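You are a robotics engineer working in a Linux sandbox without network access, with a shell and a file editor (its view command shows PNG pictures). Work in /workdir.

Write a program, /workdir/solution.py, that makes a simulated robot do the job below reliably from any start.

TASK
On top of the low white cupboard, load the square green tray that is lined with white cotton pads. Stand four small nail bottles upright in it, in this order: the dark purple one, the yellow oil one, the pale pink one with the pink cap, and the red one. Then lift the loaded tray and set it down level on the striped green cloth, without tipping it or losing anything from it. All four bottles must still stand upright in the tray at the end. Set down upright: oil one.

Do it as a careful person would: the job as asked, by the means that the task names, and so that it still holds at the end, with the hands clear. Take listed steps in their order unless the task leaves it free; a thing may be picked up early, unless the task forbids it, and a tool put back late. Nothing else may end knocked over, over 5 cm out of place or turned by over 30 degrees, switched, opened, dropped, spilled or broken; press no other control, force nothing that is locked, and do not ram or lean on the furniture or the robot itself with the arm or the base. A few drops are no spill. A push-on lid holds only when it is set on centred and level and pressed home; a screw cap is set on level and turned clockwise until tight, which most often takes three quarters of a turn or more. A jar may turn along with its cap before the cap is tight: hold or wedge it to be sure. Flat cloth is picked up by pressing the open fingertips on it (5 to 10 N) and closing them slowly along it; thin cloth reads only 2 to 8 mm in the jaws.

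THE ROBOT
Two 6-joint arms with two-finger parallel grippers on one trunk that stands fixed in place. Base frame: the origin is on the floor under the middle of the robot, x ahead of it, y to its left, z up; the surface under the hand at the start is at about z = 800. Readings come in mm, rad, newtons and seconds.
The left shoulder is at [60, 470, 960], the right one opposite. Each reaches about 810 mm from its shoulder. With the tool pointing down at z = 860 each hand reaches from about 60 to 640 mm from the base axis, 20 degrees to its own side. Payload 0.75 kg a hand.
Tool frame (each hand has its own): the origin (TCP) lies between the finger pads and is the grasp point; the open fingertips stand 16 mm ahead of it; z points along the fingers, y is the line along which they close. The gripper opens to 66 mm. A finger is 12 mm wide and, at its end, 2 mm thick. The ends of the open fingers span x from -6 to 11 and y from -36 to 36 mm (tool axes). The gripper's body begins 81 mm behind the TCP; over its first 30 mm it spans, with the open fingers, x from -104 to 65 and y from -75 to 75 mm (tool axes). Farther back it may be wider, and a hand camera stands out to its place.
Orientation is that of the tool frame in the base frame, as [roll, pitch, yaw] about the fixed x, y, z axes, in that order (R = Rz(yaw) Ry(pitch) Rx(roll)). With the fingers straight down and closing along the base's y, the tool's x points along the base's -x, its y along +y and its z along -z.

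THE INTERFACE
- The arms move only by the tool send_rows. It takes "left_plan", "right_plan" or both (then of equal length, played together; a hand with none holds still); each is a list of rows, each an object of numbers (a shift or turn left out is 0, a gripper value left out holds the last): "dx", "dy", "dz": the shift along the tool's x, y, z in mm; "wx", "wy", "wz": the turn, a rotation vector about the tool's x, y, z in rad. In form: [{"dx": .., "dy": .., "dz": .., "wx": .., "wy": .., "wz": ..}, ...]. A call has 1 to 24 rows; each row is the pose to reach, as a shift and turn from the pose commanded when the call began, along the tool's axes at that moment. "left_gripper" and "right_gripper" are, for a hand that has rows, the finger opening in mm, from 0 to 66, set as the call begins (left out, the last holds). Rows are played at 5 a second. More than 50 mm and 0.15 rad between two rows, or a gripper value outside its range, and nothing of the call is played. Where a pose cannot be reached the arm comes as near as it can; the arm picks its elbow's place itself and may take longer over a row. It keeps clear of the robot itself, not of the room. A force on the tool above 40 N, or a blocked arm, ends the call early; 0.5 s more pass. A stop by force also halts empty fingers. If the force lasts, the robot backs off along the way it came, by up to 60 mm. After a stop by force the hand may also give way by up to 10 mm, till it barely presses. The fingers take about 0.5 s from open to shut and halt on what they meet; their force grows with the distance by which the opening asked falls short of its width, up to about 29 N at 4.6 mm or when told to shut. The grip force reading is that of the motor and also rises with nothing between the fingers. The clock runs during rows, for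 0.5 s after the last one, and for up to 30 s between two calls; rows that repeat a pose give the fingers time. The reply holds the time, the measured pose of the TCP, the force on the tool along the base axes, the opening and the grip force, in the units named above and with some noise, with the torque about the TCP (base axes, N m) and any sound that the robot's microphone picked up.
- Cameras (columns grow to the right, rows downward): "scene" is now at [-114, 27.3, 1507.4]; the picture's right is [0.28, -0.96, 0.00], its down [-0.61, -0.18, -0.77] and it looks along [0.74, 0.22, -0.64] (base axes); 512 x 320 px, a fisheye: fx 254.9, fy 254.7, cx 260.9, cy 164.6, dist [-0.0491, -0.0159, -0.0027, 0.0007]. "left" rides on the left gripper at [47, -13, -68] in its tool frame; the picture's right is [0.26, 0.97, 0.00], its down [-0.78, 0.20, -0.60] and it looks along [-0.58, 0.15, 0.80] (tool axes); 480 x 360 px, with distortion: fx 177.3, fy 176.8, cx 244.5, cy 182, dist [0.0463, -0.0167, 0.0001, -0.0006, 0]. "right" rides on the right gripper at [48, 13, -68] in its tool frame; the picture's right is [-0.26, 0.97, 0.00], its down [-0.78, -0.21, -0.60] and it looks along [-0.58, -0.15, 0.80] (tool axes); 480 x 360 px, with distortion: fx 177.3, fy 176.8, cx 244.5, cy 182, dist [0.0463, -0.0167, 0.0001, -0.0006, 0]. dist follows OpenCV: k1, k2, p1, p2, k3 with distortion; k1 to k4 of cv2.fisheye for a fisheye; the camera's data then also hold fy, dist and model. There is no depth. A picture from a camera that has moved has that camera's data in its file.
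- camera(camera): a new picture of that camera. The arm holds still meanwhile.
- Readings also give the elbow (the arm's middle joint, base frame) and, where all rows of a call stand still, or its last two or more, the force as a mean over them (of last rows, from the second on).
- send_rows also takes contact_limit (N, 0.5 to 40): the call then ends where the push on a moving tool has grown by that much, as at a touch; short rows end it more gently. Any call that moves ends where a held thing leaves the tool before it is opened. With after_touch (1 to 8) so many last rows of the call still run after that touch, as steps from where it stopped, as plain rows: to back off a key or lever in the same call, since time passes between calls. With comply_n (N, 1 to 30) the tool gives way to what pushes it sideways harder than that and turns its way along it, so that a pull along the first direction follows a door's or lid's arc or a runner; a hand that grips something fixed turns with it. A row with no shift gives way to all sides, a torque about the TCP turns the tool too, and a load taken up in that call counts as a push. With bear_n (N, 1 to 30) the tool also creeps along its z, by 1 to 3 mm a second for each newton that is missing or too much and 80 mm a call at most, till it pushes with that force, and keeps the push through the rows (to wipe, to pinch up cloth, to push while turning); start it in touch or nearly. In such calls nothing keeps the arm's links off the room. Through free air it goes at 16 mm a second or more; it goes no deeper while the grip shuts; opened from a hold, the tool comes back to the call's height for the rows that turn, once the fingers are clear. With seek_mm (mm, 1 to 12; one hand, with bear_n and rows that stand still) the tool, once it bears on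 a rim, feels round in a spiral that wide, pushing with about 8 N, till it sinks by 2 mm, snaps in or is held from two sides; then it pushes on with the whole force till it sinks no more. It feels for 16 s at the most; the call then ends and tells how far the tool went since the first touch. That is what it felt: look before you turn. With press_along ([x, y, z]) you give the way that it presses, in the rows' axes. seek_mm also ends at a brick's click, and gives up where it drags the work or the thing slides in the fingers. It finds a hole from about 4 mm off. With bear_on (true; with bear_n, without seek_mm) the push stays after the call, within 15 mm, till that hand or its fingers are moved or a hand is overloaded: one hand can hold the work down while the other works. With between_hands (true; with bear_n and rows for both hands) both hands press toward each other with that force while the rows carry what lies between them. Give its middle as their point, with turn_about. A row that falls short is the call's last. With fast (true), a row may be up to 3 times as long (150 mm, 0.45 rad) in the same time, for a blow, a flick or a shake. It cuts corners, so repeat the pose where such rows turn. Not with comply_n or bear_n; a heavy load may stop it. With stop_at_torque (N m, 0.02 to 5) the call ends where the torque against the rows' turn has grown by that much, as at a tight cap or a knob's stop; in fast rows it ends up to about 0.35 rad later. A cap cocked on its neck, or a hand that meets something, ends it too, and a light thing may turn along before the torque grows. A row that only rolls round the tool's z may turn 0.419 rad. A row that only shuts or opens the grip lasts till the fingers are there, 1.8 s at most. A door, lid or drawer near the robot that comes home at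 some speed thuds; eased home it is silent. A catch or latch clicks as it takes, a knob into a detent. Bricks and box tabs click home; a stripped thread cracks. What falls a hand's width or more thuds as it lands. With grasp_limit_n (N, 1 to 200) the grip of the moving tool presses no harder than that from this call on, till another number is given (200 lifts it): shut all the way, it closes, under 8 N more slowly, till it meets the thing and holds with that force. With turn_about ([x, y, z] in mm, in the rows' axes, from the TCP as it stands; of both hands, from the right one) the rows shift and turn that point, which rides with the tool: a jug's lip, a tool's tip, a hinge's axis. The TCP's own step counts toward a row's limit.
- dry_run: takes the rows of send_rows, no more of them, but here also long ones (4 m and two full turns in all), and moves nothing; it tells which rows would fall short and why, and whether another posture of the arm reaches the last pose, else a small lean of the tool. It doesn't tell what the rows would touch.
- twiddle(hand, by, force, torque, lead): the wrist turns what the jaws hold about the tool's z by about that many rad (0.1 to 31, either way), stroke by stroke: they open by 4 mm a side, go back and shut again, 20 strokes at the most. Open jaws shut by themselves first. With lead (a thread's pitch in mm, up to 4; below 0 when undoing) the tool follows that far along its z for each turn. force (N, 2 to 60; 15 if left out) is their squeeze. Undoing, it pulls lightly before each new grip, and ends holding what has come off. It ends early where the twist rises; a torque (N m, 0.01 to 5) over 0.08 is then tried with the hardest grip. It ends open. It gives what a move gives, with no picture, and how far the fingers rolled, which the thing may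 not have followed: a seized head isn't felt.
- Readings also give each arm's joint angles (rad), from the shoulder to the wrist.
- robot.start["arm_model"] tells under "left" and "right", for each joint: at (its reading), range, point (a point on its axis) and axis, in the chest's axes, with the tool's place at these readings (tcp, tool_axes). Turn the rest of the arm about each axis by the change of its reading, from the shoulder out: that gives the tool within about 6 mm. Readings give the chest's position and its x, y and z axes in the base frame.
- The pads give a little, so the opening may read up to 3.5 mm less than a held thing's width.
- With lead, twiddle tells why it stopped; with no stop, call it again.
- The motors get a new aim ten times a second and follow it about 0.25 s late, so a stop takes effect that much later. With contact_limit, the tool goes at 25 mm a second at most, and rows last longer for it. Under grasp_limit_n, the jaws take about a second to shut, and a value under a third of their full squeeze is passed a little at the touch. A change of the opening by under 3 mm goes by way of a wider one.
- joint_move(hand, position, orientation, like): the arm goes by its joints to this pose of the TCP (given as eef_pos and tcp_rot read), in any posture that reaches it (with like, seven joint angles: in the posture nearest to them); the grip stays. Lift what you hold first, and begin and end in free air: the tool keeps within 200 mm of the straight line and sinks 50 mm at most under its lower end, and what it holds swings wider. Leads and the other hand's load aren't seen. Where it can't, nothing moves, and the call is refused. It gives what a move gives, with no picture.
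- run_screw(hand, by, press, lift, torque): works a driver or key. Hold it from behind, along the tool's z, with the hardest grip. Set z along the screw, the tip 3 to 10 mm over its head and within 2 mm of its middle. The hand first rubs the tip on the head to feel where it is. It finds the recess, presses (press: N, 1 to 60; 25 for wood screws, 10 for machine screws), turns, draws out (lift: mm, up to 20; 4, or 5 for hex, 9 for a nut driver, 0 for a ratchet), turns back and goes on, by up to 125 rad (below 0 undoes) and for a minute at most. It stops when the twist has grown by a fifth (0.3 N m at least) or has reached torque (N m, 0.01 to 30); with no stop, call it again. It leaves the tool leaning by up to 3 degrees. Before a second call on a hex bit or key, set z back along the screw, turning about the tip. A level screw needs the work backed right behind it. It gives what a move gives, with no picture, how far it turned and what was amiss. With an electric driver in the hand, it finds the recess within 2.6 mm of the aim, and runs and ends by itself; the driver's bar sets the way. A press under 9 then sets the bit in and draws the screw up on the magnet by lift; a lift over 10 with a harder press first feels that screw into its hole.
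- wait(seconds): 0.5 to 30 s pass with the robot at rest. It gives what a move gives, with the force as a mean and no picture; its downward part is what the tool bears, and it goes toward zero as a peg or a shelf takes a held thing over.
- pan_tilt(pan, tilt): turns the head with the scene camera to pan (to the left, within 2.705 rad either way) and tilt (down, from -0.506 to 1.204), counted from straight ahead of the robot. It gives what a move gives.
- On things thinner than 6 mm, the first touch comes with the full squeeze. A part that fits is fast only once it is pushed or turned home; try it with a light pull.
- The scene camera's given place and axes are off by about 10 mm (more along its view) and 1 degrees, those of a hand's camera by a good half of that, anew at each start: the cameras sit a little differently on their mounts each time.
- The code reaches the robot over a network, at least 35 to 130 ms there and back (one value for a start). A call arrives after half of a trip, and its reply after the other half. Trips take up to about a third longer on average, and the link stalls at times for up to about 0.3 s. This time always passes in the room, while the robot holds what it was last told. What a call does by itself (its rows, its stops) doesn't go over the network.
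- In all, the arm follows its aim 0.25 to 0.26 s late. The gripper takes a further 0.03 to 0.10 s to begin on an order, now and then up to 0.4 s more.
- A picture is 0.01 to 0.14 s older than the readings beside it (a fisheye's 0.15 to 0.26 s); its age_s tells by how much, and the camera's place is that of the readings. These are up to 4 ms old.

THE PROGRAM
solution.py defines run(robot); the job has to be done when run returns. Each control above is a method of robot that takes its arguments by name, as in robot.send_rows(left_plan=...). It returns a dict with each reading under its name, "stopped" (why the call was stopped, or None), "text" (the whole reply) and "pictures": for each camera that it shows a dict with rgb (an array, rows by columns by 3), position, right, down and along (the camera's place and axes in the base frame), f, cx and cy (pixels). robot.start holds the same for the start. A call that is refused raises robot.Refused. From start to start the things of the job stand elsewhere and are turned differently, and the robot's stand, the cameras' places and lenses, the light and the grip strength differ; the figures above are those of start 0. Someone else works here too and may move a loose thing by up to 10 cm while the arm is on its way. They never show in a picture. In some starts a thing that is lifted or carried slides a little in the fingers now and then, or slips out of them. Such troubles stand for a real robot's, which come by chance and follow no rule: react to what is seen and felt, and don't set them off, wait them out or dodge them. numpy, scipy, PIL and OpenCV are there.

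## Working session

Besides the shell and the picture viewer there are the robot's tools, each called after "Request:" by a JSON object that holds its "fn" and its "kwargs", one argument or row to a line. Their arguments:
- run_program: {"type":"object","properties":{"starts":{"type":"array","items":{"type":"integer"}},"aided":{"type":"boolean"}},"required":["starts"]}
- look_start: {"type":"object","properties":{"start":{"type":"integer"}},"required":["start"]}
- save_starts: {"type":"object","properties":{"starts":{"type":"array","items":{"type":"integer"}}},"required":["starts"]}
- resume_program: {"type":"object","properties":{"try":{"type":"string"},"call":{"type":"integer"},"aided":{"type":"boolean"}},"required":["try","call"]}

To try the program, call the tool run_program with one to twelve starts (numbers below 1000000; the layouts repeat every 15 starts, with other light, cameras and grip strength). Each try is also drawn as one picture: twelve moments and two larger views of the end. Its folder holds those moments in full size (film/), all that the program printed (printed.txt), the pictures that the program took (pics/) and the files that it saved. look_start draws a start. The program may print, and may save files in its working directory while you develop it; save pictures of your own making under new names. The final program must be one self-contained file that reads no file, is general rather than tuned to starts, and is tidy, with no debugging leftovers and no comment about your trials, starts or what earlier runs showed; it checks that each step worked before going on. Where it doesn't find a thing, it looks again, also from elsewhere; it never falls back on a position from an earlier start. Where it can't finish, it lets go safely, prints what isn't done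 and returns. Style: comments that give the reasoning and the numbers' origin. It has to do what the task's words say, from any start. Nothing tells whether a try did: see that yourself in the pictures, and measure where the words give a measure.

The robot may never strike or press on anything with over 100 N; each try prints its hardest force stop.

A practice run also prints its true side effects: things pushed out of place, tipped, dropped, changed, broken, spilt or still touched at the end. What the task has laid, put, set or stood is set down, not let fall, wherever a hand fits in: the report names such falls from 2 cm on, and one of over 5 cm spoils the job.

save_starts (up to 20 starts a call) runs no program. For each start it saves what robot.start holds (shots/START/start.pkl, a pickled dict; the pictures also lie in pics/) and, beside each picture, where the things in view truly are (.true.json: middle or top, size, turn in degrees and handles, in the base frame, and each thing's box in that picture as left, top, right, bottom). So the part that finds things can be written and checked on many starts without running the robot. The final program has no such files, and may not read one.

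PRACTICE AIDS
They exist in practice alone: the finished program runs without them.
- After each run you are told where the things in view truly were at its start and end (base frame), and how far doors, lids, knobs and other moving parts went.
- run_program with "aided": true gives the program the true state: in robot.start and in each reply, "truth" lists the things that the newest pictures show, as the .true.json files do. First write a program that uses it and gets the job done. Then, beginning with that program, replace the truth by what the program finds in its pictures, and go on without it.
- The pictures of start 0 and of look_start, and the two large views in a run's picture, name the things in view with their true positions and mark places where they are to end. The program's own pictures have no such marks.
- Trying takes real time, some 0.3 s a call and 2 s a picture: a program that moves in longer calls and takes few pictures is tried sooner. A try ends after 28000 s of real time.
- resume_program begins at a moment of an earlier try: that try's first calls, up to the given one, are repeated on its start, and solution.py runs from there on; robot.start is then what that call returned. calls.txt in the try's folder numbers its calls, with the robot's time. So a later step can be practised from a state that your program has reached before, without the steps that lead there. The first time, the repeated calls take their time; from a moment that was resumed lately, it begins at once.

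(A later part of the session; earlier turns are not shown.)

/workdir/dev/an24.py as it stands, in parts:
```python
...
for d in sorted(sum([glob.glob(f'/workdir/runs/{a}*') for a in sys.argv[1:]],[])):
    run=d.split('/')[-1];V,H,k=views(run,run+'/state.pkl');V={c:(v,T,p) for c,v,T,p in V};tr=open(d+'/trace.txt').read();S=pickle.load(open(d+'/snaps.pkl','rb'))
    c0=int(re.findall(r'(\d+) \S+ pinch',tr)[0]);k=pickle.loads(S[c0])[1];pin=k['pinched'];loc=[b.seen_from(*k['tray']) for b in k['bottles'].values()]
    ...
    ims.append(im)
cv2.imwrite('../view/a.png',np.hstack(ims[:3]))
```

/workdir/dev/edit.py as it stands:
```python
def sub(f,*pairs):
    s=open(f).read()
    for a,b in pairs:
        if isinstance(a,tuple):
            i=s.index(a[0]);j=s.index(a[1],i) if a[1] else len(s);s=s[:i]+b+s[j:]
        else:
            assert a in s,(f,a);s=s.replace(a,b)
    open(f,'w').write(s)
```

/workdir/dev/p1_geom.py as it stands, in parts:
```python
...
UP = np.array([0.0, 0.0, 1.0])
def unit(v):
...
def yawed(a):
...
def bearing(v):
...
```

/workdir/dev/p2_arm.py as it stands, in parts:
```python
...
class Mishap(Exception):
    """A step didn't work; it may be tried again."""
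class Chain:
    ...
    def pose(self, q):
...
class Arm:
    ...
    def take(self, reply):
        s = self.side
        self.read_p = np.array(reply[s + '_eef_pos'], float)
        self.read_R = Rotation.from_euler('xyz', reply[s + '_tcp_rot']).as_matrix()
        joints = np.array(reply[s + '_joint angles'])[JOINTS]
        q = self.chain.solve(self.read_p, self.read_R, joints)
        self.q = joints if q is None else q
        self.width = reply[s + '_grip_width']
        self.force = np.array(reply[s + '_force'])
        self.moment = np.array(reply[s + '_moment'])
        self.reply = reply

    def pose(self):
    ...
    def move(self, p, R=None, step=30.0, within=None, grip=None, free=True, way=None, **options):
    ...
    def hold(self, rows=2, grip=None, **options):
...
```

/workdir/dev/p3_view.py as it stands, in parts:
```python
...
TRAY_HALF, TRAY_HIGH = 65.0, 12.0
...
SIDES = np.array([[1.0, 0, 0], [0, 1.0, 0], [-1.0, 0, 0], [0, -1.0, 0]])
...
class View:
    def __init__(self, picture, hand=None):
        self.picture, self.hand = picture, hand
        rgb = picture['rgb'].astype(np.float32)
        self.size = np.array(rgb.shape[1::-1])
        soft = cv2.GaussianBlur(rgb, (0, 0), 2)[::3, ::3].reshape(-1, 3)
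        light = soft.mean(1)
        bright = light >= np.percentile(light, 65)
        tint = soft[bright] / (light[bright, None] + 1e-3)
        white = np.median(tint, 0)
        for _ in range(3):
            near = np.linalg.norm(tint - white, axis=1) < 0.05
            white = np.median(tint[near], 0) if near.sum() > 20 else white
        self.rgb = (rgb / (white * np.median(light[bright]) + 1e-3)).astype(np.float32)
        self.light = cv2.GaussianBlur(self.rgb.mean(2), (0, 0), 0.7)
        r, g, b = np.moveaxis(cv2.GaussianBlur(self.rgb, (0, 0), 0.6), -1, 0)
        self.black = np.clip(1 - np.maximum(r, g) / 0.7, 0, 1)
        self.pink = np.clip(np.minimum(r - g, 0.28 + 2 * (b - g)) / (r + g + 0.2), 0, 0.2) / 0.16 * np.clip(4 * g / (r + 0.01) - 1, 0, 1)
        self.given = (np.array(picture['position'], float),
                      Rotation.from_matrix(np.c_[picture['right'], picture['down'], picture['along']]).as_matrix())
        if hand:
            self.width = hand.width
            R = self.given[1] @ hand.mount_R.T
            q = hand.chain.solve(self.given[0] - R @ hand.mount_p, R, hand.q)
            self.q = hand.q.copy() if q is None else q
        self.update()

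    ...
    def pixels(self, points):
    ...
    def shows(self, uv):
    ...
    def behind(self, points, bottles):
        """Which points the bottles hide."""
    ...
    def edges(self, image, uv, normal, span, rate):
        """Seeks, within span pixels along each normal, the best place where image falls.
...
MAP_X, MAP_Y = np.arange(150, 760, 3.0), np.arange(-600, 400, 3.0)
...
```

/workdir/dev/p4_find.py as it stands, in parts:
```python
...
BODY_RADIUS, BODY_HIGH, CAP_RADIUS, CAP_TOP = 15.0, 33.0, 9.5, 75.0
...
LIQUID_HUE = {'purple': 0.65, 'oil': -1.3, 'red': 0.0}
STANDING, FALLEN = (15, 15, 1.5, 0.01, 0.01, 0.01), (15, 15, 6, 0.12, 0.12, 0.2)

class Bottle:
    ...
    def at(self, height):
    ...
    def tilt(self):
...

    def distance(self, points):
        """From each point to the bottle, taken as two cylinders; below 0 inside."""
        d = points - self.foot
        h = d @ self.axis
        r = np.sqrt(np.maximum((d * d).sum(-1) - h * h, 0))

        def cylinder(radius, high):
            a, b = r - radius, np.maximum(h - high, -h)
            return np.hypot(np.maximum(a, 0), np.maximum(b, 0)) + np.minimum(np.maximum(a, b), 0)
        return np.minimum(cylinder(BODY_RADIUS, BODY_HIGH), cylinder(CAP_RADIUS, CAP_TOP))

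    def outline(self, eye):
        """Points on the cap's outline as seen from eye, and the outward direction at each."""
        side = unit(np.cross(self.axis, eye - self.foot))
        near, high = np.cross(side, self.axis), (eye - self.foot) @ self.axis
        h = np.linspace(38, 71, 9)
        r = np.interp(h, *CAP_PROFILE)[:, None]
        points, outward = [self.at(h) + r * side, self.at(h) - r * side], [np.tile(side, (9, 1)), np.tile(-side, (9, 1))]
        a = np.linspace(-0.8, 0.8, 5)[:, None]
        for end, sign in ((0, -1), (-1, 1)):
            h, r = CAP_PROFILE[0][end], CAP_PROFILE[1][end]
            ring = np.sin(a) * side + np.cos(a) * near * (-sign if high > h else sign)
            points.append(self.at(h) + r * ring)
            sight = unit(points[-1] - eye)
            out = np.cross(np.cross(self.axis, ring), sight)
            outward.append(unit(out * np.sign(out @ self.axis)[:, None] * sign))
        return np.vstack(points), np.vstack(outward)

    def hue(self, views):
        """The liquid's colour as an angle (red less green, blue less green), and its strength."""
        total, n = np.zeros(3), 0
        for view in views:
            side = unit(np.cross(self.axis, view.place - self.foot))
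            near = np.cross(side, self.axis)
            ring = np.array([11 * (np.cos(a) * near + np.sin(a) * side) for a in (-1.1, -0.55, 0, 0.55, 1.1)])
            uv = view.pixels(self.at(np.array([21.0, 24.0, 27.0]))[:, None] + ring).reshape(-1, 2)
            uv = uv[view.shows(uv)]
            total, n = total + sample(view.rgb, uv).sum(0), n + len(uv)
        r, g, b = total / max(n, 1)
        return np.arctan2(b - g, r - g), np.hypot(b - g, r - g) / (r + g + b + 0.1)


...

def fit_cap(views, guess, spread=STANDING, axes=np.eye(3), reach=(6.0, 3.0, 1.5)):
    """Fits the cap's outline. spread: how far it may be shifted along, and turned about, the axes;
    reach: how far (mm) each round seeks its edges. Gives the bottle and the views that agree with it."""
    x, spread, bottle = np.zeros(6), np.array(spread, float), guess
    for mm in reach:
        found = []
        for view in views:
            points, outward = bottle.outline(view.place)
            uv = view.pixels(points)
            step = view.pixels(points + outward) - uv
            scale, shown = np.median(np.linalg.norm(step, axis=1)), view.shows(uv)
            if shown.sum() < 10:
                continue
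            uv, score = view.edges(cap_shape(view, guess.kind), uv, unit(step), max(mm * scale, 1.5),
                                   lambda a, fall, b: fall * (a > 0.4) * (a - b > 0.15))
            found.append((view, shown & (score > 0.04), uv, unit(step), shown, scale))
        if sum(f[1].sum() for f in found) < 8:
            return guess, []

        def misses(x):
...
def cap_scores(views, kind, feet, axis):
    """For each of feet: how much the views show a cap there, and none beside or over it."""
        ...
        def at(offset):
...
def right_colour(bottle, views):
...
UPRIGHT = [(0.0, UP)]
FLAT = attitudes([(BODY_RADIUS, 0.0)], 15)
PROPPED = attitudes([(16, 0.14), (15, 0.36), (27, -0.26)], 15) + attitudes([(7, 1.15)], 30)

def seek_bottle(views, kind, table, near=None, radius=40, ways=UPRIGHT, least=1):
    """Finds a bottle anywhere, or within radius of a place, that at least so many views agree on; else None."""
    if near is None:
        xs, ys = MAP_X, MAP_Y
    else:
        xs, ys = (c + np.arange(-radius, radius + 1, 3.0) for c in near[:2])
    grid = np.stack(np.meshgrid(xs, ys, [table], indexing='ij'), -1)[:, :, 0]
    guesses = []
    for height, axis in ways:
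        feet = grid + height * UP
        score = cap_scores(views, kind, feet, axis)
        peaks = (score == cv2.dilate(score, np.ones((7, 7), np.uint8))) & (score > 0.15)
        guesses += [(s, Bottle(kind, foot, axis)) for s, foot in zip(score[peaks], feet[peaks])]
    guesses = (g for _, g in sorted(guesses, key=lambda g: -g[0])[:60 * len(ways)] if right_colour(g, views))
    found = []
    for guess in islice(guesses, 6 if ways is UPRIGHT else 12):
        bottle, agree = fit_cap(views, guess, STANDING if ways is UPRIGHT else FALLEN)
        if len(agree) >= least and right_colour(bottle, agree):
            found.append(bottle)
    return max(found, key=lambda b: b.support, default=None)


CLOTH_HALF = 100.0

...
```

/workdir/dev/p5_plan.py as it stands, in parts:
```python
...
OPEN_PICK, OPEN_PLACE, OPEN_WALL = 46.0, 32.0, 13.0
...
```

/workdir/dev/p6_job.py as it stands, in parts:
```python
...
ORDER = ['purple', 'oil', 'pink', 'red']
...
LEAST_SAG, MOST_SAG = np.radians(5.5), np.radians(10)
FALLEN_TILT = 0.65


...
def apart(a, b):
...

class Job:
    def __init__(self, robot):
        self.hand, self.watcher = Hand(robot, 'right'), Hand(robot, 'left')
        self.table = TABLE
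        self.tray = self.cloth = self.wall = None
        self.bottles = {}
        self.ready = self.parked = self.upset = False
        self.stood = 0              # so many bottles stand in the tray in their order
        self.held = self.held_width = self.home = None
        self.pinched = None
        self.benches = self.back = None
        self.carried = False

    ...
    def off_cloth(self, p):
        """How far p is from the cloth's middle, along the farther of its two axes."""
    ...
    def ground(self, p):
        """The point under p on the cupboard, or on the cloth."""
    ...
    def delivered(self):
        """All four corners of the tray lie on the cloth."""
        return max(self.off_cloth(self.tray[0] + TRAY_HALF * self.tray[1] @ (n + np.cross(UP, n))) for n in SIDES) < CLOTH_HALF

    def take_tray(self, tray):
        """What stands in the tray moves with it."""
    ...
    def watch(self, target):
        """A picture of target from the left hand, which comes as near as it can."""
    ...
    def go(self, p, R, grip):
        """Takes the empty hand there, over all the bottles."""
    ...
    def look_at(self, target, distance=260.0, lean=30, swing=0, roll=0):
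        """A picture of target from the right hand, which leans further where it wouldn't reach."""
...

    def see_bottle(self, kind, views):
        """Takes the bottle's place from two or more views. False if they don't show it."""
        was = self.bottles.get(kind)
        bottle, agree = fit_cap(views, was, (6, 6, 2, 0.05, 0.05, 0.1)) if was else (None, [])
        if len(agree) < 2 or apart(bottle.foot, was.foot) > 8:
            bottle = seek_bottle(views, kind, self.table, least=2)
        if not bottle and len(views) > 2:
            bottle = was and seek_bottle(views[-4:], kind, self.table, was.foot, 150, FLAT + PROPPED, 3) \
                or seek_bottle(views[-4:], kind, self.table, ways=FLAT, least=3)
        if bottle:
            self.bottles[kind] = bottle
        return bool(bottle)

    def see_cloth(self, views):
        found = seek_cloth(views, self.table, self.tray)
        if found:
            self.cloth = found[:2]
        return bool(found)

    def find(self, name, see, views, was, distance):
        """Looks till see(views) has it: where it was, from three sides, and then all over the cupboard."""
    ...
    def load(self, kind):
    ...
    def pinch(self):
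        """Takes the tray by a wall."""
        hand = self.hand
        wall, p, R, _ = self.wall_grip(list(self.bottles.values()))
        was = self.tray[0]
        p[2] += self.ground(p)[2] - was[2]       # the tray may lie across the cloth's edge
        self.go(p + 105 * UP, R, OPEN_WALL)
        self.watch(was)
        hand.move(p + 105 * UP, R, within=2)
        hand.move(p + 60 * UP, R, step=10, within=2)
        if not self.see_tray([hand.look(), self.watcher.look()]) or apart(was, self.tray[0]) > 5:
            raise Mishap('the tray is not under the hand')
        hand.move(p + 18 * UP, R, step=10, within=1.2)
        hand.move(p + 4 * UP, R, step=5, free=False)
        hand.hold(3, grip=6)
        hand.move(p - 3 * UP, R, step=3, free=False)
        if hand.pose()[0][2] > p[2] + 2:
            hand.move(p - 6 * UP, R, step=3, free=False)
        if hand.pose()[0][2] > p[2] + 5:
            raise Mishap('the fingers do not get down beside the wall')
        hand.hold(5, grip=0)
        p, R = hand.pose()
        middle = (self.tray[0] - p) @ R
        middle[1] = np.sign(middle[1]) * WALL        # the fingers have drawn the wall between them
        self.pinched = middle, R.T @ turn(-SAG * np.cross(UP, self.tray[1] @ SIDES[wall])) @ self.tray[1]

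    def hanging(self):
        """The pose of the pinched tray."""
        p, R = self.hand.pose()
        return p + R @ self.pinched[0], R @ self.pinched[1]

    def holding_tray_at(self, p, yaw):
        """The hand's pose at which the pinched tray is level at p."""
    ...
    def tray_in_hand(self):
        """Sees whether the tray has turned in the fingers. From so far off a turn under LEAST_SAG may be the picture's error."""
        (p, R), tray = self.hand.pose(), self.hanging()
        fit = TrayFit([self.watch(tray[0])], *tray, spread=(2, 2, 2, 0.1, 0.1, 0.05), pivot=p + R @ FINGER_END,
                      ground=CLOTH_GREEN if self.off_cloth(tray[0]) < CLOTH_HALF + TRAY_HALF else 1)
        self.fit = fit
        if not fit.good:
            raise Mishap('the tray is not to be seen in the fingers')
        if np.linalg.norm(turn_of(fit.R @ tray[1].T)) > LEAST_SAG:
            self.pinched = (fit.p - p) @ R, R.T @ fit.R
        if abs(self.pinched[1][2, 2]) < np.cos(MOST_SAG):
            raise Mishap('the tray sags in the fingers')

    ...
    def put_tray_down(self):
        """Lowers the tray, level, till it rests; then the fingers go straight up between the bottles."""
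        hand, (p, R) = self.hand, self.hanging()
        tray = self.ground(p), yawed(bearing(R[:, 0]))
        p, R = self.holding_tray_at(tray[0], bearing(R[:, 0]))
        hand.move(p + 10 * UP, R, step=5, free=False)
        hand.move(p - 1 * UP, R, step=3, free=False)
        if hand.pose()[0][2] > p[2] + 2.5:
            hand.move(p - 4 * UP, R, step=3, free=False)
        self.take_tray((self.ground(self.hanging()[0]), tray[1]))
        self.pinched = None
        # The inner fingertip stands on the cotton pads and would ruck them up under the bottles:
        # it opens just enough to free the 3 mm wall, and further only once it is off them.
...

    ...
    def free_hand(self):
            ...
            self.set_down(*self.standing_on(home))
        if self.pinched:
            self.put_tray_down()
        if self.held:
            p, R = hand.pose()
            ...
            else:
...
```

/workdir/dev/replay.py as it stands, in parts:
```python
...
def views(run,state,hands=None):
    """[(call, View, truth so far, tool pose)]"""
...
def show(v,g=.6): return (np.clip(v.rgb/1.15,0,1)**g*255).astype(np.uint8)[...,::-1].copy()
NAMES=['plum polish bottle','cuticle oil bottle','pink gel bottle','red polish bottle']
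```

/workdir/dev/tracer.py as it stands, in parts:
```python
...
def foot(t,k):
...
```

```bash
cd /workdir/dev; python calls.py 020_start17 1 16 "cotton pad tray" plum "oil b" "gel b" "red pol" | cut -c1-330;  python showrun.py 020_start17 14,16,18,20,22,24 3 1
```

```text
1 15 rows [ -1.  -0. -36.] 270.5 [413.7, -73.3, 845.8] [0.1, 0.0, -3.0] 0.4 32.6  ('plum', [379, 27, 853], 1) ('cuticle', [375, -29, 854], 1) ('pink', [449, -23, 853], 1) ('red', [442, 29, 853], 1) ('cotton', [409, -8, 834], 1)
2 24 rows [  -6. -136.    1.] 275.9 [422.9, -205.5, 845.2] [14.7, 12.5, -6.3] 0.4 32.8  ('plum', [388, -105, 852], 1) ('cuticle', [384, -161, 853], 1) ('pink', [458, -155, 852], 1) ('red', [451, -103, 851], 1) ('cotton', [418, -140, 833], 1)
3 2 rows [1. 0. 7.] 276.9 [423.2, -205.4, 845.1] [6.7, 6.2, -2.2] 0.4 32.7  ('plum', [389, -105, 852], 1) ('cuticle', [385, -161, 853], 1) ('pink', [458, -155, 852], 1) ('red', [451, -103, 851], 1) ('cotton', [419, -140, 833], 1)
4 3 rows [0. 0. 0.] 278.2 [423.3, -205.3, 845.2] [0.0, 0.0, -3.4] 4.8 0.0  ('plum', [384, -93, 826], 4) ('cuticle', [384, -157, 830], 4) ('pink', [458, -147, 829], 7) ('red', [450, -94, 826], 4) ('cotton', [418, -140, 810], 3)
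5 3 rows [0. 0. 0.] 279.6 [423.3, -205.2, 845.4] [1.7, 0.6, -3.3] 0.0 25.7  ('plum', [384, -93, 826], 4) ('cuticle', [384, -157, 830], 4) ('pink', [458, -147, 829], 7) ('red', [450, -94, 826], 4) ('cotton', [418, -140, 810], 3)
6 10 rows [ 0.  2. 18.] 282.2 [423.7, -203.4, 831.4] [-5.4, -2.7, 0.9] 0.0 25.8  ('plum', [384, -94, 829], 1) ('cuticle', [384, -158, 829], 1) ('pink', [458, -148, 829], 4) ('red', [450, -95, 828], 1) ('cotton', [418, -140, 810], 1)
7 12 rows [ 0.  0. 11.] 285.2 [424.8, -200.6, 825.6] [4.5, 2.6, 3.8] 0.0 25.6  ('plum', [402, -149, 836], 13) ('cuticle', [381, -225, 825], 107) ('pink', [459, -231, 818], 95) ('red', [508, -266, 818], 93) ('cotton', [422, -140, 815], 4)
8 11 rows [0. 0. 3.] 287.9 [424.5, -200.7, 821.3] [0.1, 0.5, 5.3] 0.0 25.3  ('plum', [429, -126, 822], 93) ('cuticle', [381, -226, 824], 105) ('pink', [459, -231, 818], 93) ('red', [508, -265, 818], 93) ('cotton', [422, -141, 811], 2)
9 4 rows [0. 0. 0.] 289.5 [425.0, -201.1, 821.6] [-0.3, 0.6, 4.2] 4.6 1.8  ('plum', [427, -130, 821], 94) ('cuticle', [381, -232, 825], 106) ('pink', [459, -236, 818], 93) ('red', [508, -266, 818], 93) ('cotton', [421, -147, 811], 1)
10 8 rows [ -3.   3. -14.] 291.7 [426.0, -200.0, 826.6] [10.6, 7.6, -0.5] 4.0 0.0  ('plum', [427, -130, 819], 96) ('cuticle', [381, -232, 827], 109) ('pink', [459, -237, 818], 94) ('red', [508, -266, 818], 93) ('cotton', [420, -147, 810], 3)
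11 3 rows [0. 0. 0.] 292.9 [425.3, -199.3, 826.7] [-0.8, 0.8, -3.0] 8.0 0.0  ('plum', [427, -130, 819], 96) ('cuticle', [381, -232, 827], 109) ('pink', [459, -237, 818], 94) ('red', [508, -266, 818], 93) ('cotton', [420, -147, 810], 3)
12 10 rows [ -1.  -0. -19.] 295.5 [424.9, -199.7, 847.5] [4.7, 2.9, -1.2] 8.0 0.1  ('plum', [427, -130, 819], 96) ('cuticle', [381, -232, 827], 109) ('pink', [459, -237, 818], 94) ('red', [508, -266, 818], 93) ('cotton', [420, -147, 810], 3)
13 18 rows [ -4.  -1. -85.] 299.7 [427.0, -201.1, 933.0] [5.5, 3.5, 0.8] 8.0 0.0  ('plum', [427, -130, 819], 96) ('cuticle', [381, -232, 827], 109) ('pink', [459, -237, 818], 94) ('red', [508, -266, 818], 93) ('cotton', [420, -147, 810], 3)
14 send_rows left ('plum', [427, -130, 819], 96) ('cuticle', [381, -232, 827], 109) ('pink', [459, -237, 818], 94) ('red', [508, -266, 818], 93) ('cotton', [420, -147, 810], 3)
15 camera left ('plum', [427, -130, 819], 96) ('cuticle', [381, -232, 827], 109) ('pink', [459, -237, 818], 94) ('red', [508, -266, 818], 93) ('cotton', [420, -147, 810], 3)
16 12 rows [ 80.  42. -52.] 304.4 [344.9, -160.3, 982.8] [4.4, 4.6, 1.6] 65.9 0.0  ('plum', [427, -130, 819], 96) ('cuticle', [381, -232, 827], 109) ('pink', [459, -237, 818], 94) ('red', [508, -266, 818], 93) ('cotton', [420, -147, 810], 3)
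```

View /workdir/view/a.png

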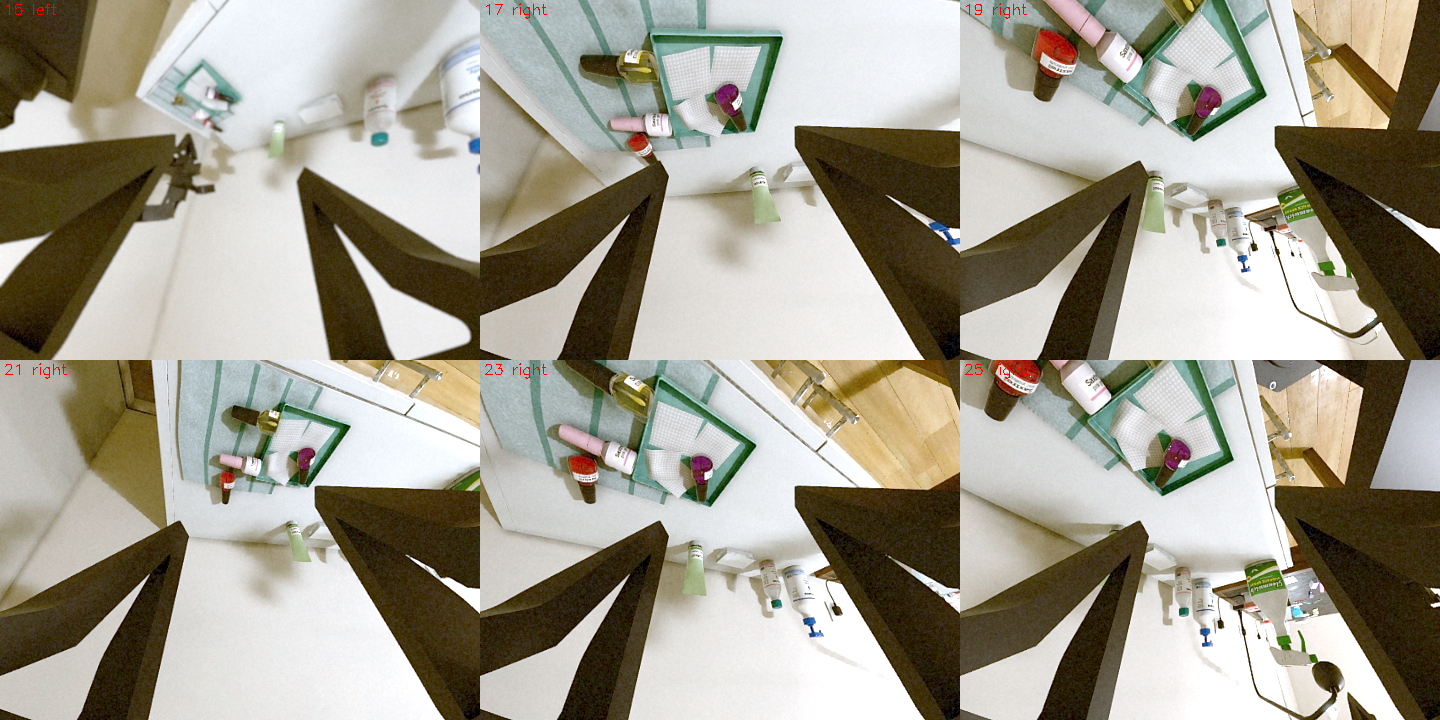

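```bash
cd /workdir/dev; cat > an26.py <<'E'
import pickle,sys,glob,numpy as np
for d in sorted(sum([glob.glob(f'/workdir/runs/{a}*') for a in sys.argv[1:]],[])):
    st,L=pickle.load(open(d+'/log.pkl','rb'))
    w=[(r['right_grip_width'],r['right_finger_force']) for n,a,r in L if 'right_plan' in a and r['right_grip_width']<2]
    b=[r['right_finger_force'] for n,a,r in L if 'right_plan' in a and 12<r['right_grip_width']<20 and r['right_finger_force']>5]
    if w:w=np.array(w);print(d[-11:],w.min(0),w.max(0),np.median(b))
E
python an26.py 013 014 017 018 | head -20
cat > an27.py <<'E'
"""fallen search on logged views: run firstcall lastcall"""
from replay import *
from p6_job import *
import sys,time
run=sys.argv[1];V,H,k=views(run,run+'/state.pkl');V=[x for x in V if int(sys.argv[2])<=x[0]<=int(sys.argv[3])];T=V[-1][2];vs=[x[1] for x in V];z=k['table']
for kind,nm in zip(ORDER,NAMES):
    c=np.array(T[nm]['centre']);br=T.get(nm.replace('bottle','brush'));ax=unit(np.array(br['centre'])-c) if br else UP
    if T[nm]['tilt']<20:continue
    for n in range(3,len(vs)+1):
        t0=time.time();b=seek_bottle(vs[:n][-4:],kind,z,c+[30,30,0],150,FLAT+PROPPED,3)
        print(kind,V[n-1][0],b and (np.round(b.at(23)-c-(z-800)*UP),'%.0fdeg'%np.degrees(np.arccos(min(1,b.axis@ax))),round(b.support)),'%.1fs'%(time.time()-t0))
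E
python an27.py 020_start17 14 26
```

```text
/013_start2 [ 0.4 31.7] [ 0.4 32.4] 32.0
/013_start3 [ 0.3 29.1] [ 0.6 30.2] 30.6
014_start10 [ 0.4 32. ] [ 0.4 33. ] 33.0
014_start11 [ 0.2 32.4] [ 0.5 33.2] 33.0
/014_start4 [ 0.3 32.8] [ 0.3 33.1] 33.2
/014_start5 [ 0.  21.2] [ 0.  21.2] 32.95
/014_start6 [ 0.4 29.7] [ 0.6 30.8] 32.0
/014_start7 [ 0.2 32.6] [ 0.4 33.2] 33.0
/014_start8 [ 0.5 32.3] [ 0.5 33.3] 33.0
/014_start9 [ 0.2 32.6] [ 0.4 33.2] 32.9
017_start12 [ 0.5 26.7] [ 0.5 27.4] 27.0
017_start13 [ 0.3 32.9] [ 0.6 33.5] 32.9
017_start16 [ 0.3 31.6] [ 0.3 32.6] 32.9
017_start17 [ 0.4 32.6] [ 0.4 33.1] 33.0
017_start19 [ 0.2 32.8] [ 0.5 33.2] 33.0
017_start20 [ 0.6 26.7] [ 0.6 27.2] 26.85
017_start21 [ 0.5 32.5] [ 0.5 33.5] 33.05
018_start14 [ 0.4 28.6] [ 0.4 29.4] 28.9
018_start15 [ 0.5 22.6] [ 0.7 23.3] 23.0
018_start17 [ 0.4 32. ] [ 0.4 33.2] 33.0
purple 19 None 3.5s
purple 21 None 4.8s
purple 23 None 6.1s
purple 25 None 6.4s
oil 19 None 4.1s
oil 21 None 5.3s
oil 23 (array([139., -33.,  -3.]), '87deg', 62) 4.9s
oil 25 (array([138., -33.,  -4.]), '88deg', 82) 6.0s
pink 19 None 5.1s
pink 21 (array([  6., -56.,  -3.]), '157deg', 47) 5.5s
pink 23 (array([ 2., -1.,  8.]), '11deg', 50) 4.9s
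pink 25 None 4.2s
red 19 None 3.2s
red 21 (array([ 3., -1.,  1.]), '2deg', 52) 4.2s
red 23 (array([ 5., -1., -0.]), '2deg', 59) 4.1s
red 25 (array([ 6., -1., -1.]), '2deg', 81) 5.7s
```

```bash
cd /workdir/dev; python - <<'E'
from edit import sub
sub('p3_view.py',("self.black = np.clip(1 - np.maximum(r, g) / 0.7, 0, 1)","self.black = np.clip(1 - np.maximum(r, 2 * g - r) / 0.7, 0, 1)"))
E
cat > an28.py <<'E'
"""at the true pose of fallen bottles: scores, fits; draws"""
from replay import *
from p6_job import *
import sys,time
rows=[]
for run,a,b_,kinds in eval(sys.argv[1]):
    V,H,k=views(run,run+'/state.pkl');V=[x for x in V if a<=x[0]<=b_ and x[1].hand.side=='right'];T=V[-1][2];vs=[x[1] for x in V];z=k['table']
    for ki in kinds:
        kind,nm=ORDER[ki],NAMES[ki]
        c=np.array(T[nm]['centre']);ax=unit(np.array(T[nm.replace('bottle','brush')]['centre'])-c);g=Bottle(kind,c-23*ax+(z-800)*UP,ax)
        b,ag=fit_cap(vs,g,FALLEN);row=[]
        print(kind,(b.at(55)-g.at(55)).round(),[int(v in ag) for v in vs],np.array([cap_scores([v],kind,b.foot[None,None],b.axis)[0,0] for v in vs]),np.array([b.hue([v]) for v in vs]).T)
        for v in vs[:6]:
            u=v.pixels(b.at(42));s=1.9/np.linalg.norm(v.pixels(b.at(42)+v.axes[:,0])-u);M=np.array([[s,0,100-s*u[0]],[0,s,100-s*u[1]]])
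            im=cv2.warpAffine(show(v),M,(200,200),flags=cv2.INTER_CUBIC)
            for q in v.pixels(b.outline(v.place)[0]):cv2.circle(im,tuple(np.round(M@np.r_[q,1]).astype(int).tolist()),1,(0,255,0) if v in ag else (0,0,255),-1)
            row.append(im)
        rows.append(np.hstack(row+[row[0]*0]*(6-len(row))))
cv2.imwrite('../view/a.png',np.vstack(rows))
E
python an28.py "[('020_start17',16,28,[0,1,2,3]),('017_start17',150,160,[2])]"
```

```text
purple [ 4. -1.  0.] [0, 0, 0, 0, 0, 0] [0.15 0.07 0.14 0.22 0.18 0.1 ] [[0.35 0.29 0.27 0.43 0.32 0.33]
 [0.07 0.28 0.22 0.08 0.16 0.05]]
oil [ 5. -1. -3.] [1, 0, 1, 0, 0, 1] [0.35 0.   0.19 0.   0.   0.29] [[-1.43  0.   -1.42 -1.41  0.   -1.37]
 [ 0.1   0.    0.27  0.17  0.    0.09]]
pink [ 5. -1. -0.] [1, 0, 1, 1, 0, 1] [0.43 0.   0.25 0.41 0.   0.39] [[0.99 1.05 1.06 1.21 0.86 0.28]
 [0.01 0.02 0.02 0.02 0.01 0.01]]
red [10. -2. -1.] [0, 1, 1, 1, 1, 0] [0.   0.32 0.31 0.34 0.31 0.  ] [[-0.67 -0.75 -0.45 -0.77 -0.78 -0.47]
 [ 0.15  0.13  0.17  0.15  0.19  0.14]]
pink [ 5.  1. -1.] [0, 1, 0, 0, 0] [0.34 0.25 0.26 0.34 0.22] [[0.26 0.48 0.34 0.4  0.48]
 [0.02 0.02 0.02 0.02 0.02]]
```

View /workdir/view/a.png

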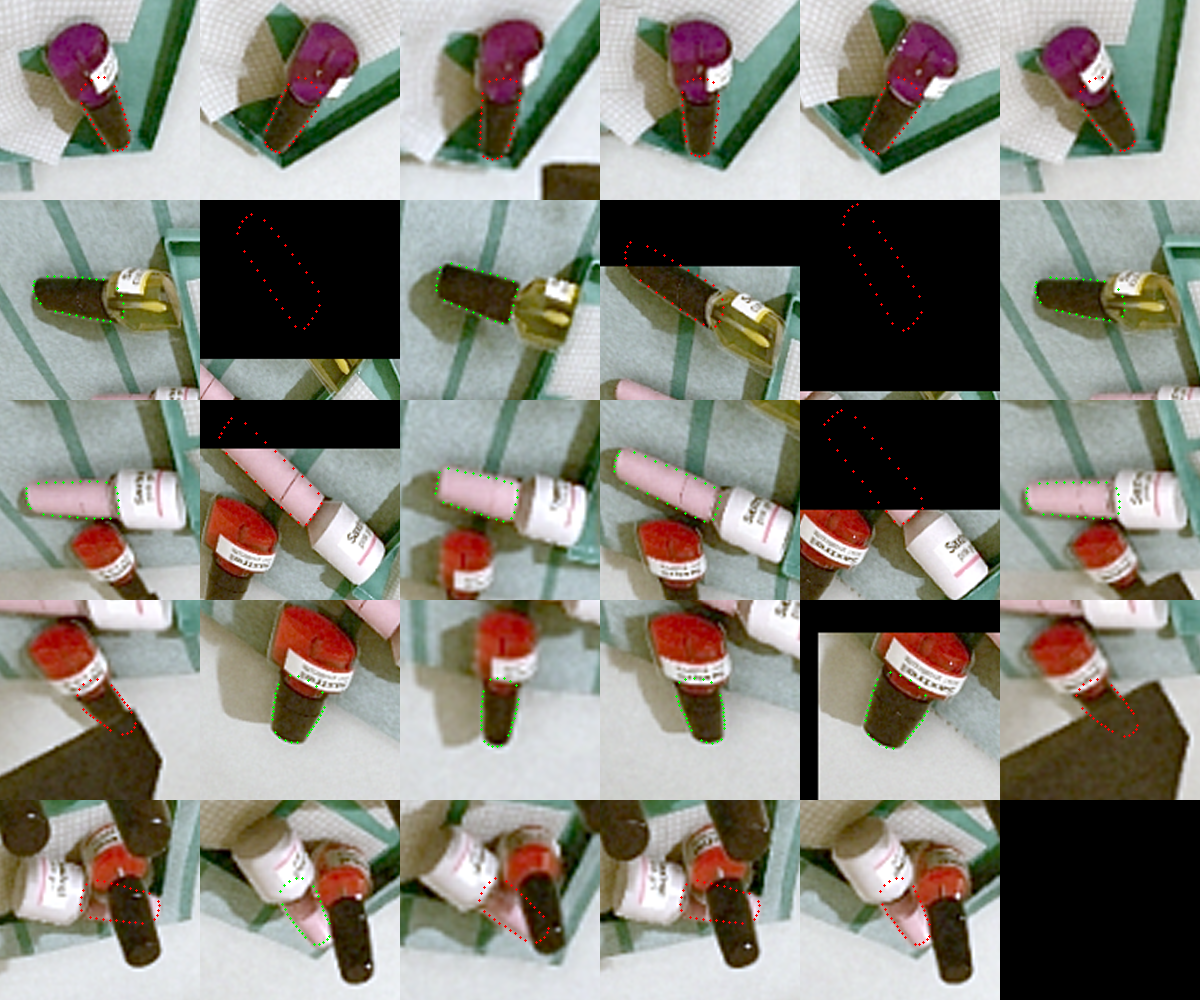

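```bash
cd /workdir/dev; cp p4_find.py old_p4.txt; python - <<'E'
from edit import sub
sub('p4_find.py',
("STANDING, FALLEN = ","FALLEN_TILT = 0.65\nSTANDING, FALLEN = "),
(("    def distance(self, points):","    def outline"),'''    def distance(self, points, parts=((BODY_RADIUS, BODY_HIGH), (CAP_RADIUS, CAP_TOP))):
        """From each point to the bottle, taken as two cylinders; below 0 inside."""
        d = points - self.foot
        h = d @ self.axis
        r = np.sqrt(np.maximum((d * d).sum(-1) - h * h, 0))
        gaps = [(r - radius, np.maximum(h - high, -h)) for radius, high in parts]
        return np.min([np.hypot(np.maximum(a, 0), np.maximum(b, 0)) + np.minimum(np.maximum(a, b), 0) for a, b in gaps], 0)

    def hides(self, points, eye):
        """Which points of its cap the body hides."""
        sight = points[:, None] + np.arange(2, 40, 3.0)[:, None] * unit(eye - points)[:, None]
        return self.distance(sight, [(BODY_RADIUS, BODY_HIGH)]).min(1) < 0

'''),
(("            ring = np.array([11","            uv = uv[view.shows(uv)]"),'''            if self.tilt() < FALLEN_TILT:       # from above, the liquid shows through the shoulder, over the label
                points = self.at(np.array([21.0, 24.0, 27.0]))[:, None] + [11 * (np.cos(a) * near + np.sin(a) * side) for a in np.linspace(-1.1, 1.1, 5)]
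            else:
                points = self.at(np.arange(4.0, 25, 4))[:, None] + np.outer([-9, -3, 3, 9], side)
            uv = view.pixels(points).reshape(-1, 2)
'''),
("reach=(6.0, 3.0, 1.5)):","reach=(6.0, 3.0, 1.5), others=()):"),
("""            scale, shown = np.median(np.linalg.norm(step, axis=1)), view.shows(uv)
""","""            scale = np.median(np.linalg.norm(step, axis=1))
            shown = view.shows(uv) & ~bottle.hides(points, view.place) & ~view.behind(points, others)
"""),
(("def seek_bottle(","CLOTH_HALF = "),'''def guess_bottles(views, kind, table, near=None, radius=40, ways=UPRIGHT, others=()):
    """Places of a bottle with the right colour, the likeliest first: anywhere, or with its cap within radius of near."""
    xs, ys = (MAP_X, MAP_Y) if near is None else (c + np.arange(-radius, radius + 1, 3.0) for c in near[:2])
    grid = np.stack(np.meshgrid(xs, ys, [table], indexing='ij'), -1)[:, :, 0]
    guesses = []
    for height, axis in ways:
        feet = grid + height * UP - 55 * axis * [1, 1, 0]
        score = cap_scores(views, kind, feet, axis)
        peaks = (score == cv2.dilate(score, np.ones((7, 7), np.uint8))) & (score > 0.12)
        guesses += [(s, Bottle(kind, foot, axis)) for s, foot in zip(score[peaks], feet[peaks])]
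    for _, guess in sorted(guesses, key=lambda g: -g[0])[:60 * len(ways)]:
        if all(b.distance(guess.at(np.array([16.0, 55.0]))).min() > 0 for b in others) and right_colour(guess, views):
            yield guess


def seek_bottle(views, kind, table, near=None, radius=40, ways=UPRIGHT, others=()):
    """Of the guesses that two views agree on (or the only one), the best borne out; else None."""
    found = []
    for guess in islice(guess_bottles(views, kind, table, near, radius, ways, others), 6 if ways is UPRIGHT else 24):
        bottle, agree = fit_cap(views, guess, STANDING if guess.tilt() == 0 else FALLEN, others=others)
        if len(agree) >= min(2, len(views)) and right_colour(bottle, agree):
            found.append(bottle)
    return max(found, key=lambda b: b.support, default=None)


'''))
sub('p6_job.py',("FALLEN_TILT = 0.65\n",""),
(("    def see_bottle(","    def see_cloth"),'''    def see_bottle(self, kind, views, tried):
        """Takes the bottle's place from two or more views. False if they don't show it."""
        was, bottle = self.bottles.get(kind), None
        if len(views) < 2:
            return False
        if was:
            bottle, agree = fit_cap(views, was, (6, 6, 2, 0.05, 0.05, 0.1), others=self.others(kind))
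        if not was or len(agree) < 2 or apart(bottle.foot, was.foot) > 8:
            bottle = seek_bottle(views, kind, self.table)
        if was and not bottle and len(views) > 2:
            bottle = self.seek_fallen(kind, views[-4:], tried)
        if bottle:
            self.bottles[kind] = bottle
        return bool(bottle)

    def seek_fallen(self, kind, views, tried):
        """Far views only hint at a lying bottle. Three near ones, as steep as the arm allows, tell how it lies."""
        others = self.others(kind)
        caps = (guess.at(55.0) for guess in guess_bottles(views, kind, self.table, ways=FLAT[::2], others=others))
        cap = next((c for c in caps if all(apart(c, t) > 25 for t in tried)), None)
        if cap is None or len(tried) > 3:
            return None
        tried.append(cap)
        near = [self.look_at(cap, 130, lean, swing) for lean, swing in ((15, 45), (0, 0), (15, -45))]
        return seek_bottle(near, kind, self.table, cap, 24, UPRIGHT + FLAT + PROPPED, others)

'''),
("""        was = self.bottles.get(kind)
        self.find(kind + ' bottle', lambda v: self.see_bottle(kind, v), views""","""        was, tried = self.bottles.get(kind), []
        self.find(kind + ' bottle', lambda v: self.see_bottle(kind, v, tried), views"""),
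("self.held = self.held_width = self.home = None\n        self.pinched = None","self.held = self.held_width = self.home = None\n        self.pinched = self.empty_squeeze = None"),
("""        self.go(p + 105 * UP, R, OPEN_WALL)
        self.watch(was)
        hand.move(p + 105 * UP, R, within=2)
""","""        self.go(p + 105 * UP, R, 0)
        self.empty_squeeze = hand.squeeze
        self.watch(was)
        hand.move(p + 105 * UP, R, within=2, grip=OPEN_WALL)
"""),
("""        hand.hold(5, grip=0)
        p, R = hand.pose()
""","""        hand.hold(5, grip=0)
        if not self.pinching():
            hand.hold(3, grip=4.5)
            raise Mishap('the fingers missed the wall')
        p, R = hand.pose()
"""),
("""    def hanging(self):""","""    def pinching(self):
        \"\"\"The 3 mm wall sinks into the pads and reads 0.2 to 0.7 mm, but it raises the squeeze by a quarter.\"\"\"
        return self.hand.width > 0.25 or self.hand.squeeze > 1.1 * self.empty_squeeze

    def hanging(self):"""),
("""        if self.pinched:
            self.put_tray_down()
""","""        if self.pinched and self.pinching():
            self.put_tray_down()
        elif self.pinched:
            p, R = self.hanging()
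            self.take_tray((self.ground(p), yawed(bearing(R[:, 0]))))
            self.pinched = None
"""),
("""        (p, R), tray = self.hand.pose(), self.hanging()
""","""        if not self.pinching():
            raise Mishap('the tray has slipped out')
        (p, R), tray = self.hand.pose(), self.hanging()
"""),
("""        tray = self.ground(p), yawed(bearing(R[:, 0]))
        p, R = self.holding_tray_at(tray[0], bearing(R[:, 0]))
""","""        tray = self.ground(p), yawed(bearing(R[:, 0]))
        rest = max(self.ground(corner)[2] for corner in corners(tray))
        p, R = self.holding_tray_at(np.r_[p[:2], rest], bearing(R[:, 0]))
"""),
("max(self.off_cloth(self.tray[0] + TRAY_HALF * self.tray[1] @ (n + np.cross(UP, n))) for n in SIDES) < CLOTH_HALF","max(map(self.off_cloth, corners(self.tray))) < CLOTH_HALF"),
("class Job:","def corners(tray):\n    return [tray[0] + TRAY_HALF * tray[1] @ (n + np.cross(UP, n)) for n in SIDES]\n\n\nclass Job:"))
sub('p2_arm.py',("        self.force = np.array","        self.squeeze = reply[s + '_finger_force']\n        self.force = np.array"))
E
cat > an27.py <<'E'
"""fallen search on logged views: run firstcall lastcall"""
from replay import *
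from p6_job import *
import sys,time
for run,a,b_ in eval(sys.argv[1]):
  V,H,k=views(run,run+'/state.pkl');V=[x for x in V if a<=x[0]<=b_];T=V[-1][2];vs=[x[1] for x in V];z=k['table']
  others=[b for b in k['bottles'].values() if T[NAMES[ORDER.index(b.kind)]]['tilt']<20] if not run.startswith(('019','016')) else []
  for kind,nm in zip(ORDER,NAMES):
    c=np.array(T[nm]['centre']);br=T.get(nm.replace('bottle','brush'));ax=unit(np.array(br['centre'])-c) if br else UP
    if T[nm]['tilt']<20:continue
    for n in range(3,len(vs)+1):
        t0=time.time();g=next(guess_bottles(vs[:n][-4:],kind,z,ways=FLAT[::2],others=others),None);t1=time.time()
        b=g and seek_bottle(vs[:n][-4:],kind,z,g.at(55.),24,UPRIGHT+FLAT+PROPPED,others)
        print(run,kind,V[n-1][0],g and np.round(g.at(55.)-c-32*ax),b and (np.round(b.at(23)-c-(z-800)*UP),'%.0fdeg'%np.degrees(np.arccos(min(1,b.axis@ax))),round(b.support)),'%.1fs %.1fs'%(t1-t0,time.time()-t1))
E
python an27.py "[('020_start17',14,24),('017_start17',149,156),('019_start15',9,16)]"; python reg_cap.py 017 018 2>/dev/null
```

```text
020_start17 purple 19 [ 1. -4.  3.] None 3.1s 1.2s
020_start17 purple 21 [ 1. -4.  3.] None 4.1s 1.8s
020_start17 purple 23 [ 1. -4.  3.] None 4.4s 2.1s
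020_start17 oil 19 [-182.  230.    0.] None 3.4s 1.0s
020_start17 oil 21 [-182.  230.    0.] None 4.2s 0.8s
020_start17 oil 23 [-182.  230.    0.] None 3.5s 0.8s
020_start17 pink 19 [-255.  224.    2.] None 2.4s 0.7s
020_start17 pink 21 [-255.  224.    2.] None 3.1s 0.8s
020_start17 pink 23 [6. 2. 2.] (array([ 4., -1.,  3.]), '7deg', 53) 3.0s 3.5s
020_start17 red 19 [10. -1.  2.] (array([ 1., -1.,  0.]), '6deg', 31) 2.2s 0.9s
020_start17 red 21 [10. -1.  2.] (array([ 2., -1.,  3.]), '3deg', 52) 3.3s 1.8s
020_start17 red 23 [10. -1.  2.] (array([ 3., -1., -3.]), '6deg', 57) 4.2s 2.4s
017_start17 pink 153 [12.  2. -7.] (array([15., -2., -3.]), '28deg', 19) 2.2s 2.6s
017_start17 pink 155 [12.  5. -7.] (array([23., 54.,  3.]), '158deg', 26) 3.1s 3.2s
017_start17 pink 156 [12.  5. -7.] (array([28., 55., -0.]), '161deg', 29) 2.9s 3.1s
019_start15 pink 13 [1. 3. 3.] (array([-5., -1.,  7.]), '14deg', 50) 1.6s 3.1s
019_start15 pink 15 [1. 0. 3.] (array([-4.,  0.,  5.]), '9deg', 67) 2.4s 3.7s
('grasp', False) 84 agree 1.000 mean [-0.02 -0.04  0.46] sd [0.64 0.51 0.57]
('grasp', True) 52 agree 1.000 mean [-0.15 -0.7   0.4 ] sd [0.75 0.43 0.74]
('held', False) 124 agree 1.000 mean [-0.17 -0.1   0.1 ] sd [0.65 0.59 0.65]
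('held', True) 38 agree 1.000 mean [-0.47 -0.44 -0.37] sd [1.07 0.72 1.11]
('hover', False) 124 agree 0.992 mean [ 0.48  0.61 -0.54] sd [0.96 0.67 0.66]
('hover', True) 42 agree 1.000 mean [-0.16 -0.03  0.54] sd [1.01 0.71 0.92]
3
('017_start13', 103, 'red', 'hover', 0, [-7.5, 0.5, -0.0])
('017_start16', 90, 'pink', 'held', 1, [-4.5, -2.5, 3.7])
('017_start16', 90, 'pink', 'held', 1, [-4.3, -2.3, 3.5])
```

```bash
cd /workdir/dev; head -3 ../runs/020_start17/calls.txt | cut -c1-100; wc -l ../runs/020_start17/calls.txt; cat > an29.py <<'E'
from replay import *
from p6_job import *
run='020_start17';V,H,k=views(run,run+'/state.pkl');V=[x for x in V if 16<=x[0]<=26];T=V[-1][2];vs=[x[1] for x in V];z=k['table'];nm=NAMES[0]
c=np.array(T[nm]['centre']);ax=unit(np.array(T[nm.replace('bottle','brush')]['centre'])-c);g=Bottle('purple',c-23*ax+(z-800)*UP+[4,0,0],ax)
b,ag=fit_cap(vs,g,FALLEN);print(b.foot-g.foot,b.axis,ax);ims=[]
for v in vs:
    pts,out=b.outline(v.place);uv=v.pixels(pts);step=v.pixels(pts+out)-uv;sc=np.median(np.linalg.norm(step,axis=1))
    e,s=v.edges(v.black,uv,unit(step),max(1.5,1.5*sc),lambda a,f,b:f*(a>.4)*(a-b>.15));hid=b.hides(pts,v.place)
    print(' '.join('h' if h else '-' if q<.04 else '%.1f'%m for h,q,m in zip(hid,s,((e-uv)*unit(step)).sum(1))))
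    u=v.pixels(b.at(45));s=6;M=np.array([[s,0,120-s*u[0]],[0,s,150-s*u[1]]])
    im=cv2.warpAffine(cv2.cvtColor((v.black*255).astype(np.uint8),8),M,(240,300),flags=cv2.INTER_CUBIC)
    for q in uv:cv2.circle(im,tuple(np.round(M@np.r_[q,1]).astype(int).tolist()),1,(0,0,255),-1)
    ims.append(im)
cv2.imwrite('../view/a.png',np.hstack(ims))
E
python an29.py
```

```text
1 5.5 s send_rows
2 7.5 s send_rows
3 8.8 s send_rows
312 ../runs/020_start17/calls.txt
[ 0.89 -0.22 -2.73] [ 0.89  0.44 -0.07] [ 0.89  0.44 -0.11]
h h - - - - - - - h h -0.1 0.1 -0.0 0.0 0.0 -0.1 -0.1 h h h h h -0.0 -0.0 0.0 0.1 0.1
h -0.6 - - - - - - -0.8 h -0.3 -0.2 -0.2 -0.5 - - - - h h h h h -0.4 -0.1 0.1 0.0 0.0
h -0.3 - - - - - - -1.4 h 0.4 0.5 0.4 0.4 -0.1 0.0 - - h h h h h 0.3 0.1 -0.1 -0.3 -0.5
h h -0.9 - - - - - - h h -0.1 -0.0 -0.3 -0.3 -0.3 -0.3 -0.2 h h h h h -0.1 0.0 -0.0 -0.1 -0.2
h -0.5 -0.8 - - - - - -0.9 h -0.4 -0.4 -0.2 -0.3 -0.3 -0.4 -0.6 - h h h h h 0.8 0.1 0.0 0.1 -0.0
```

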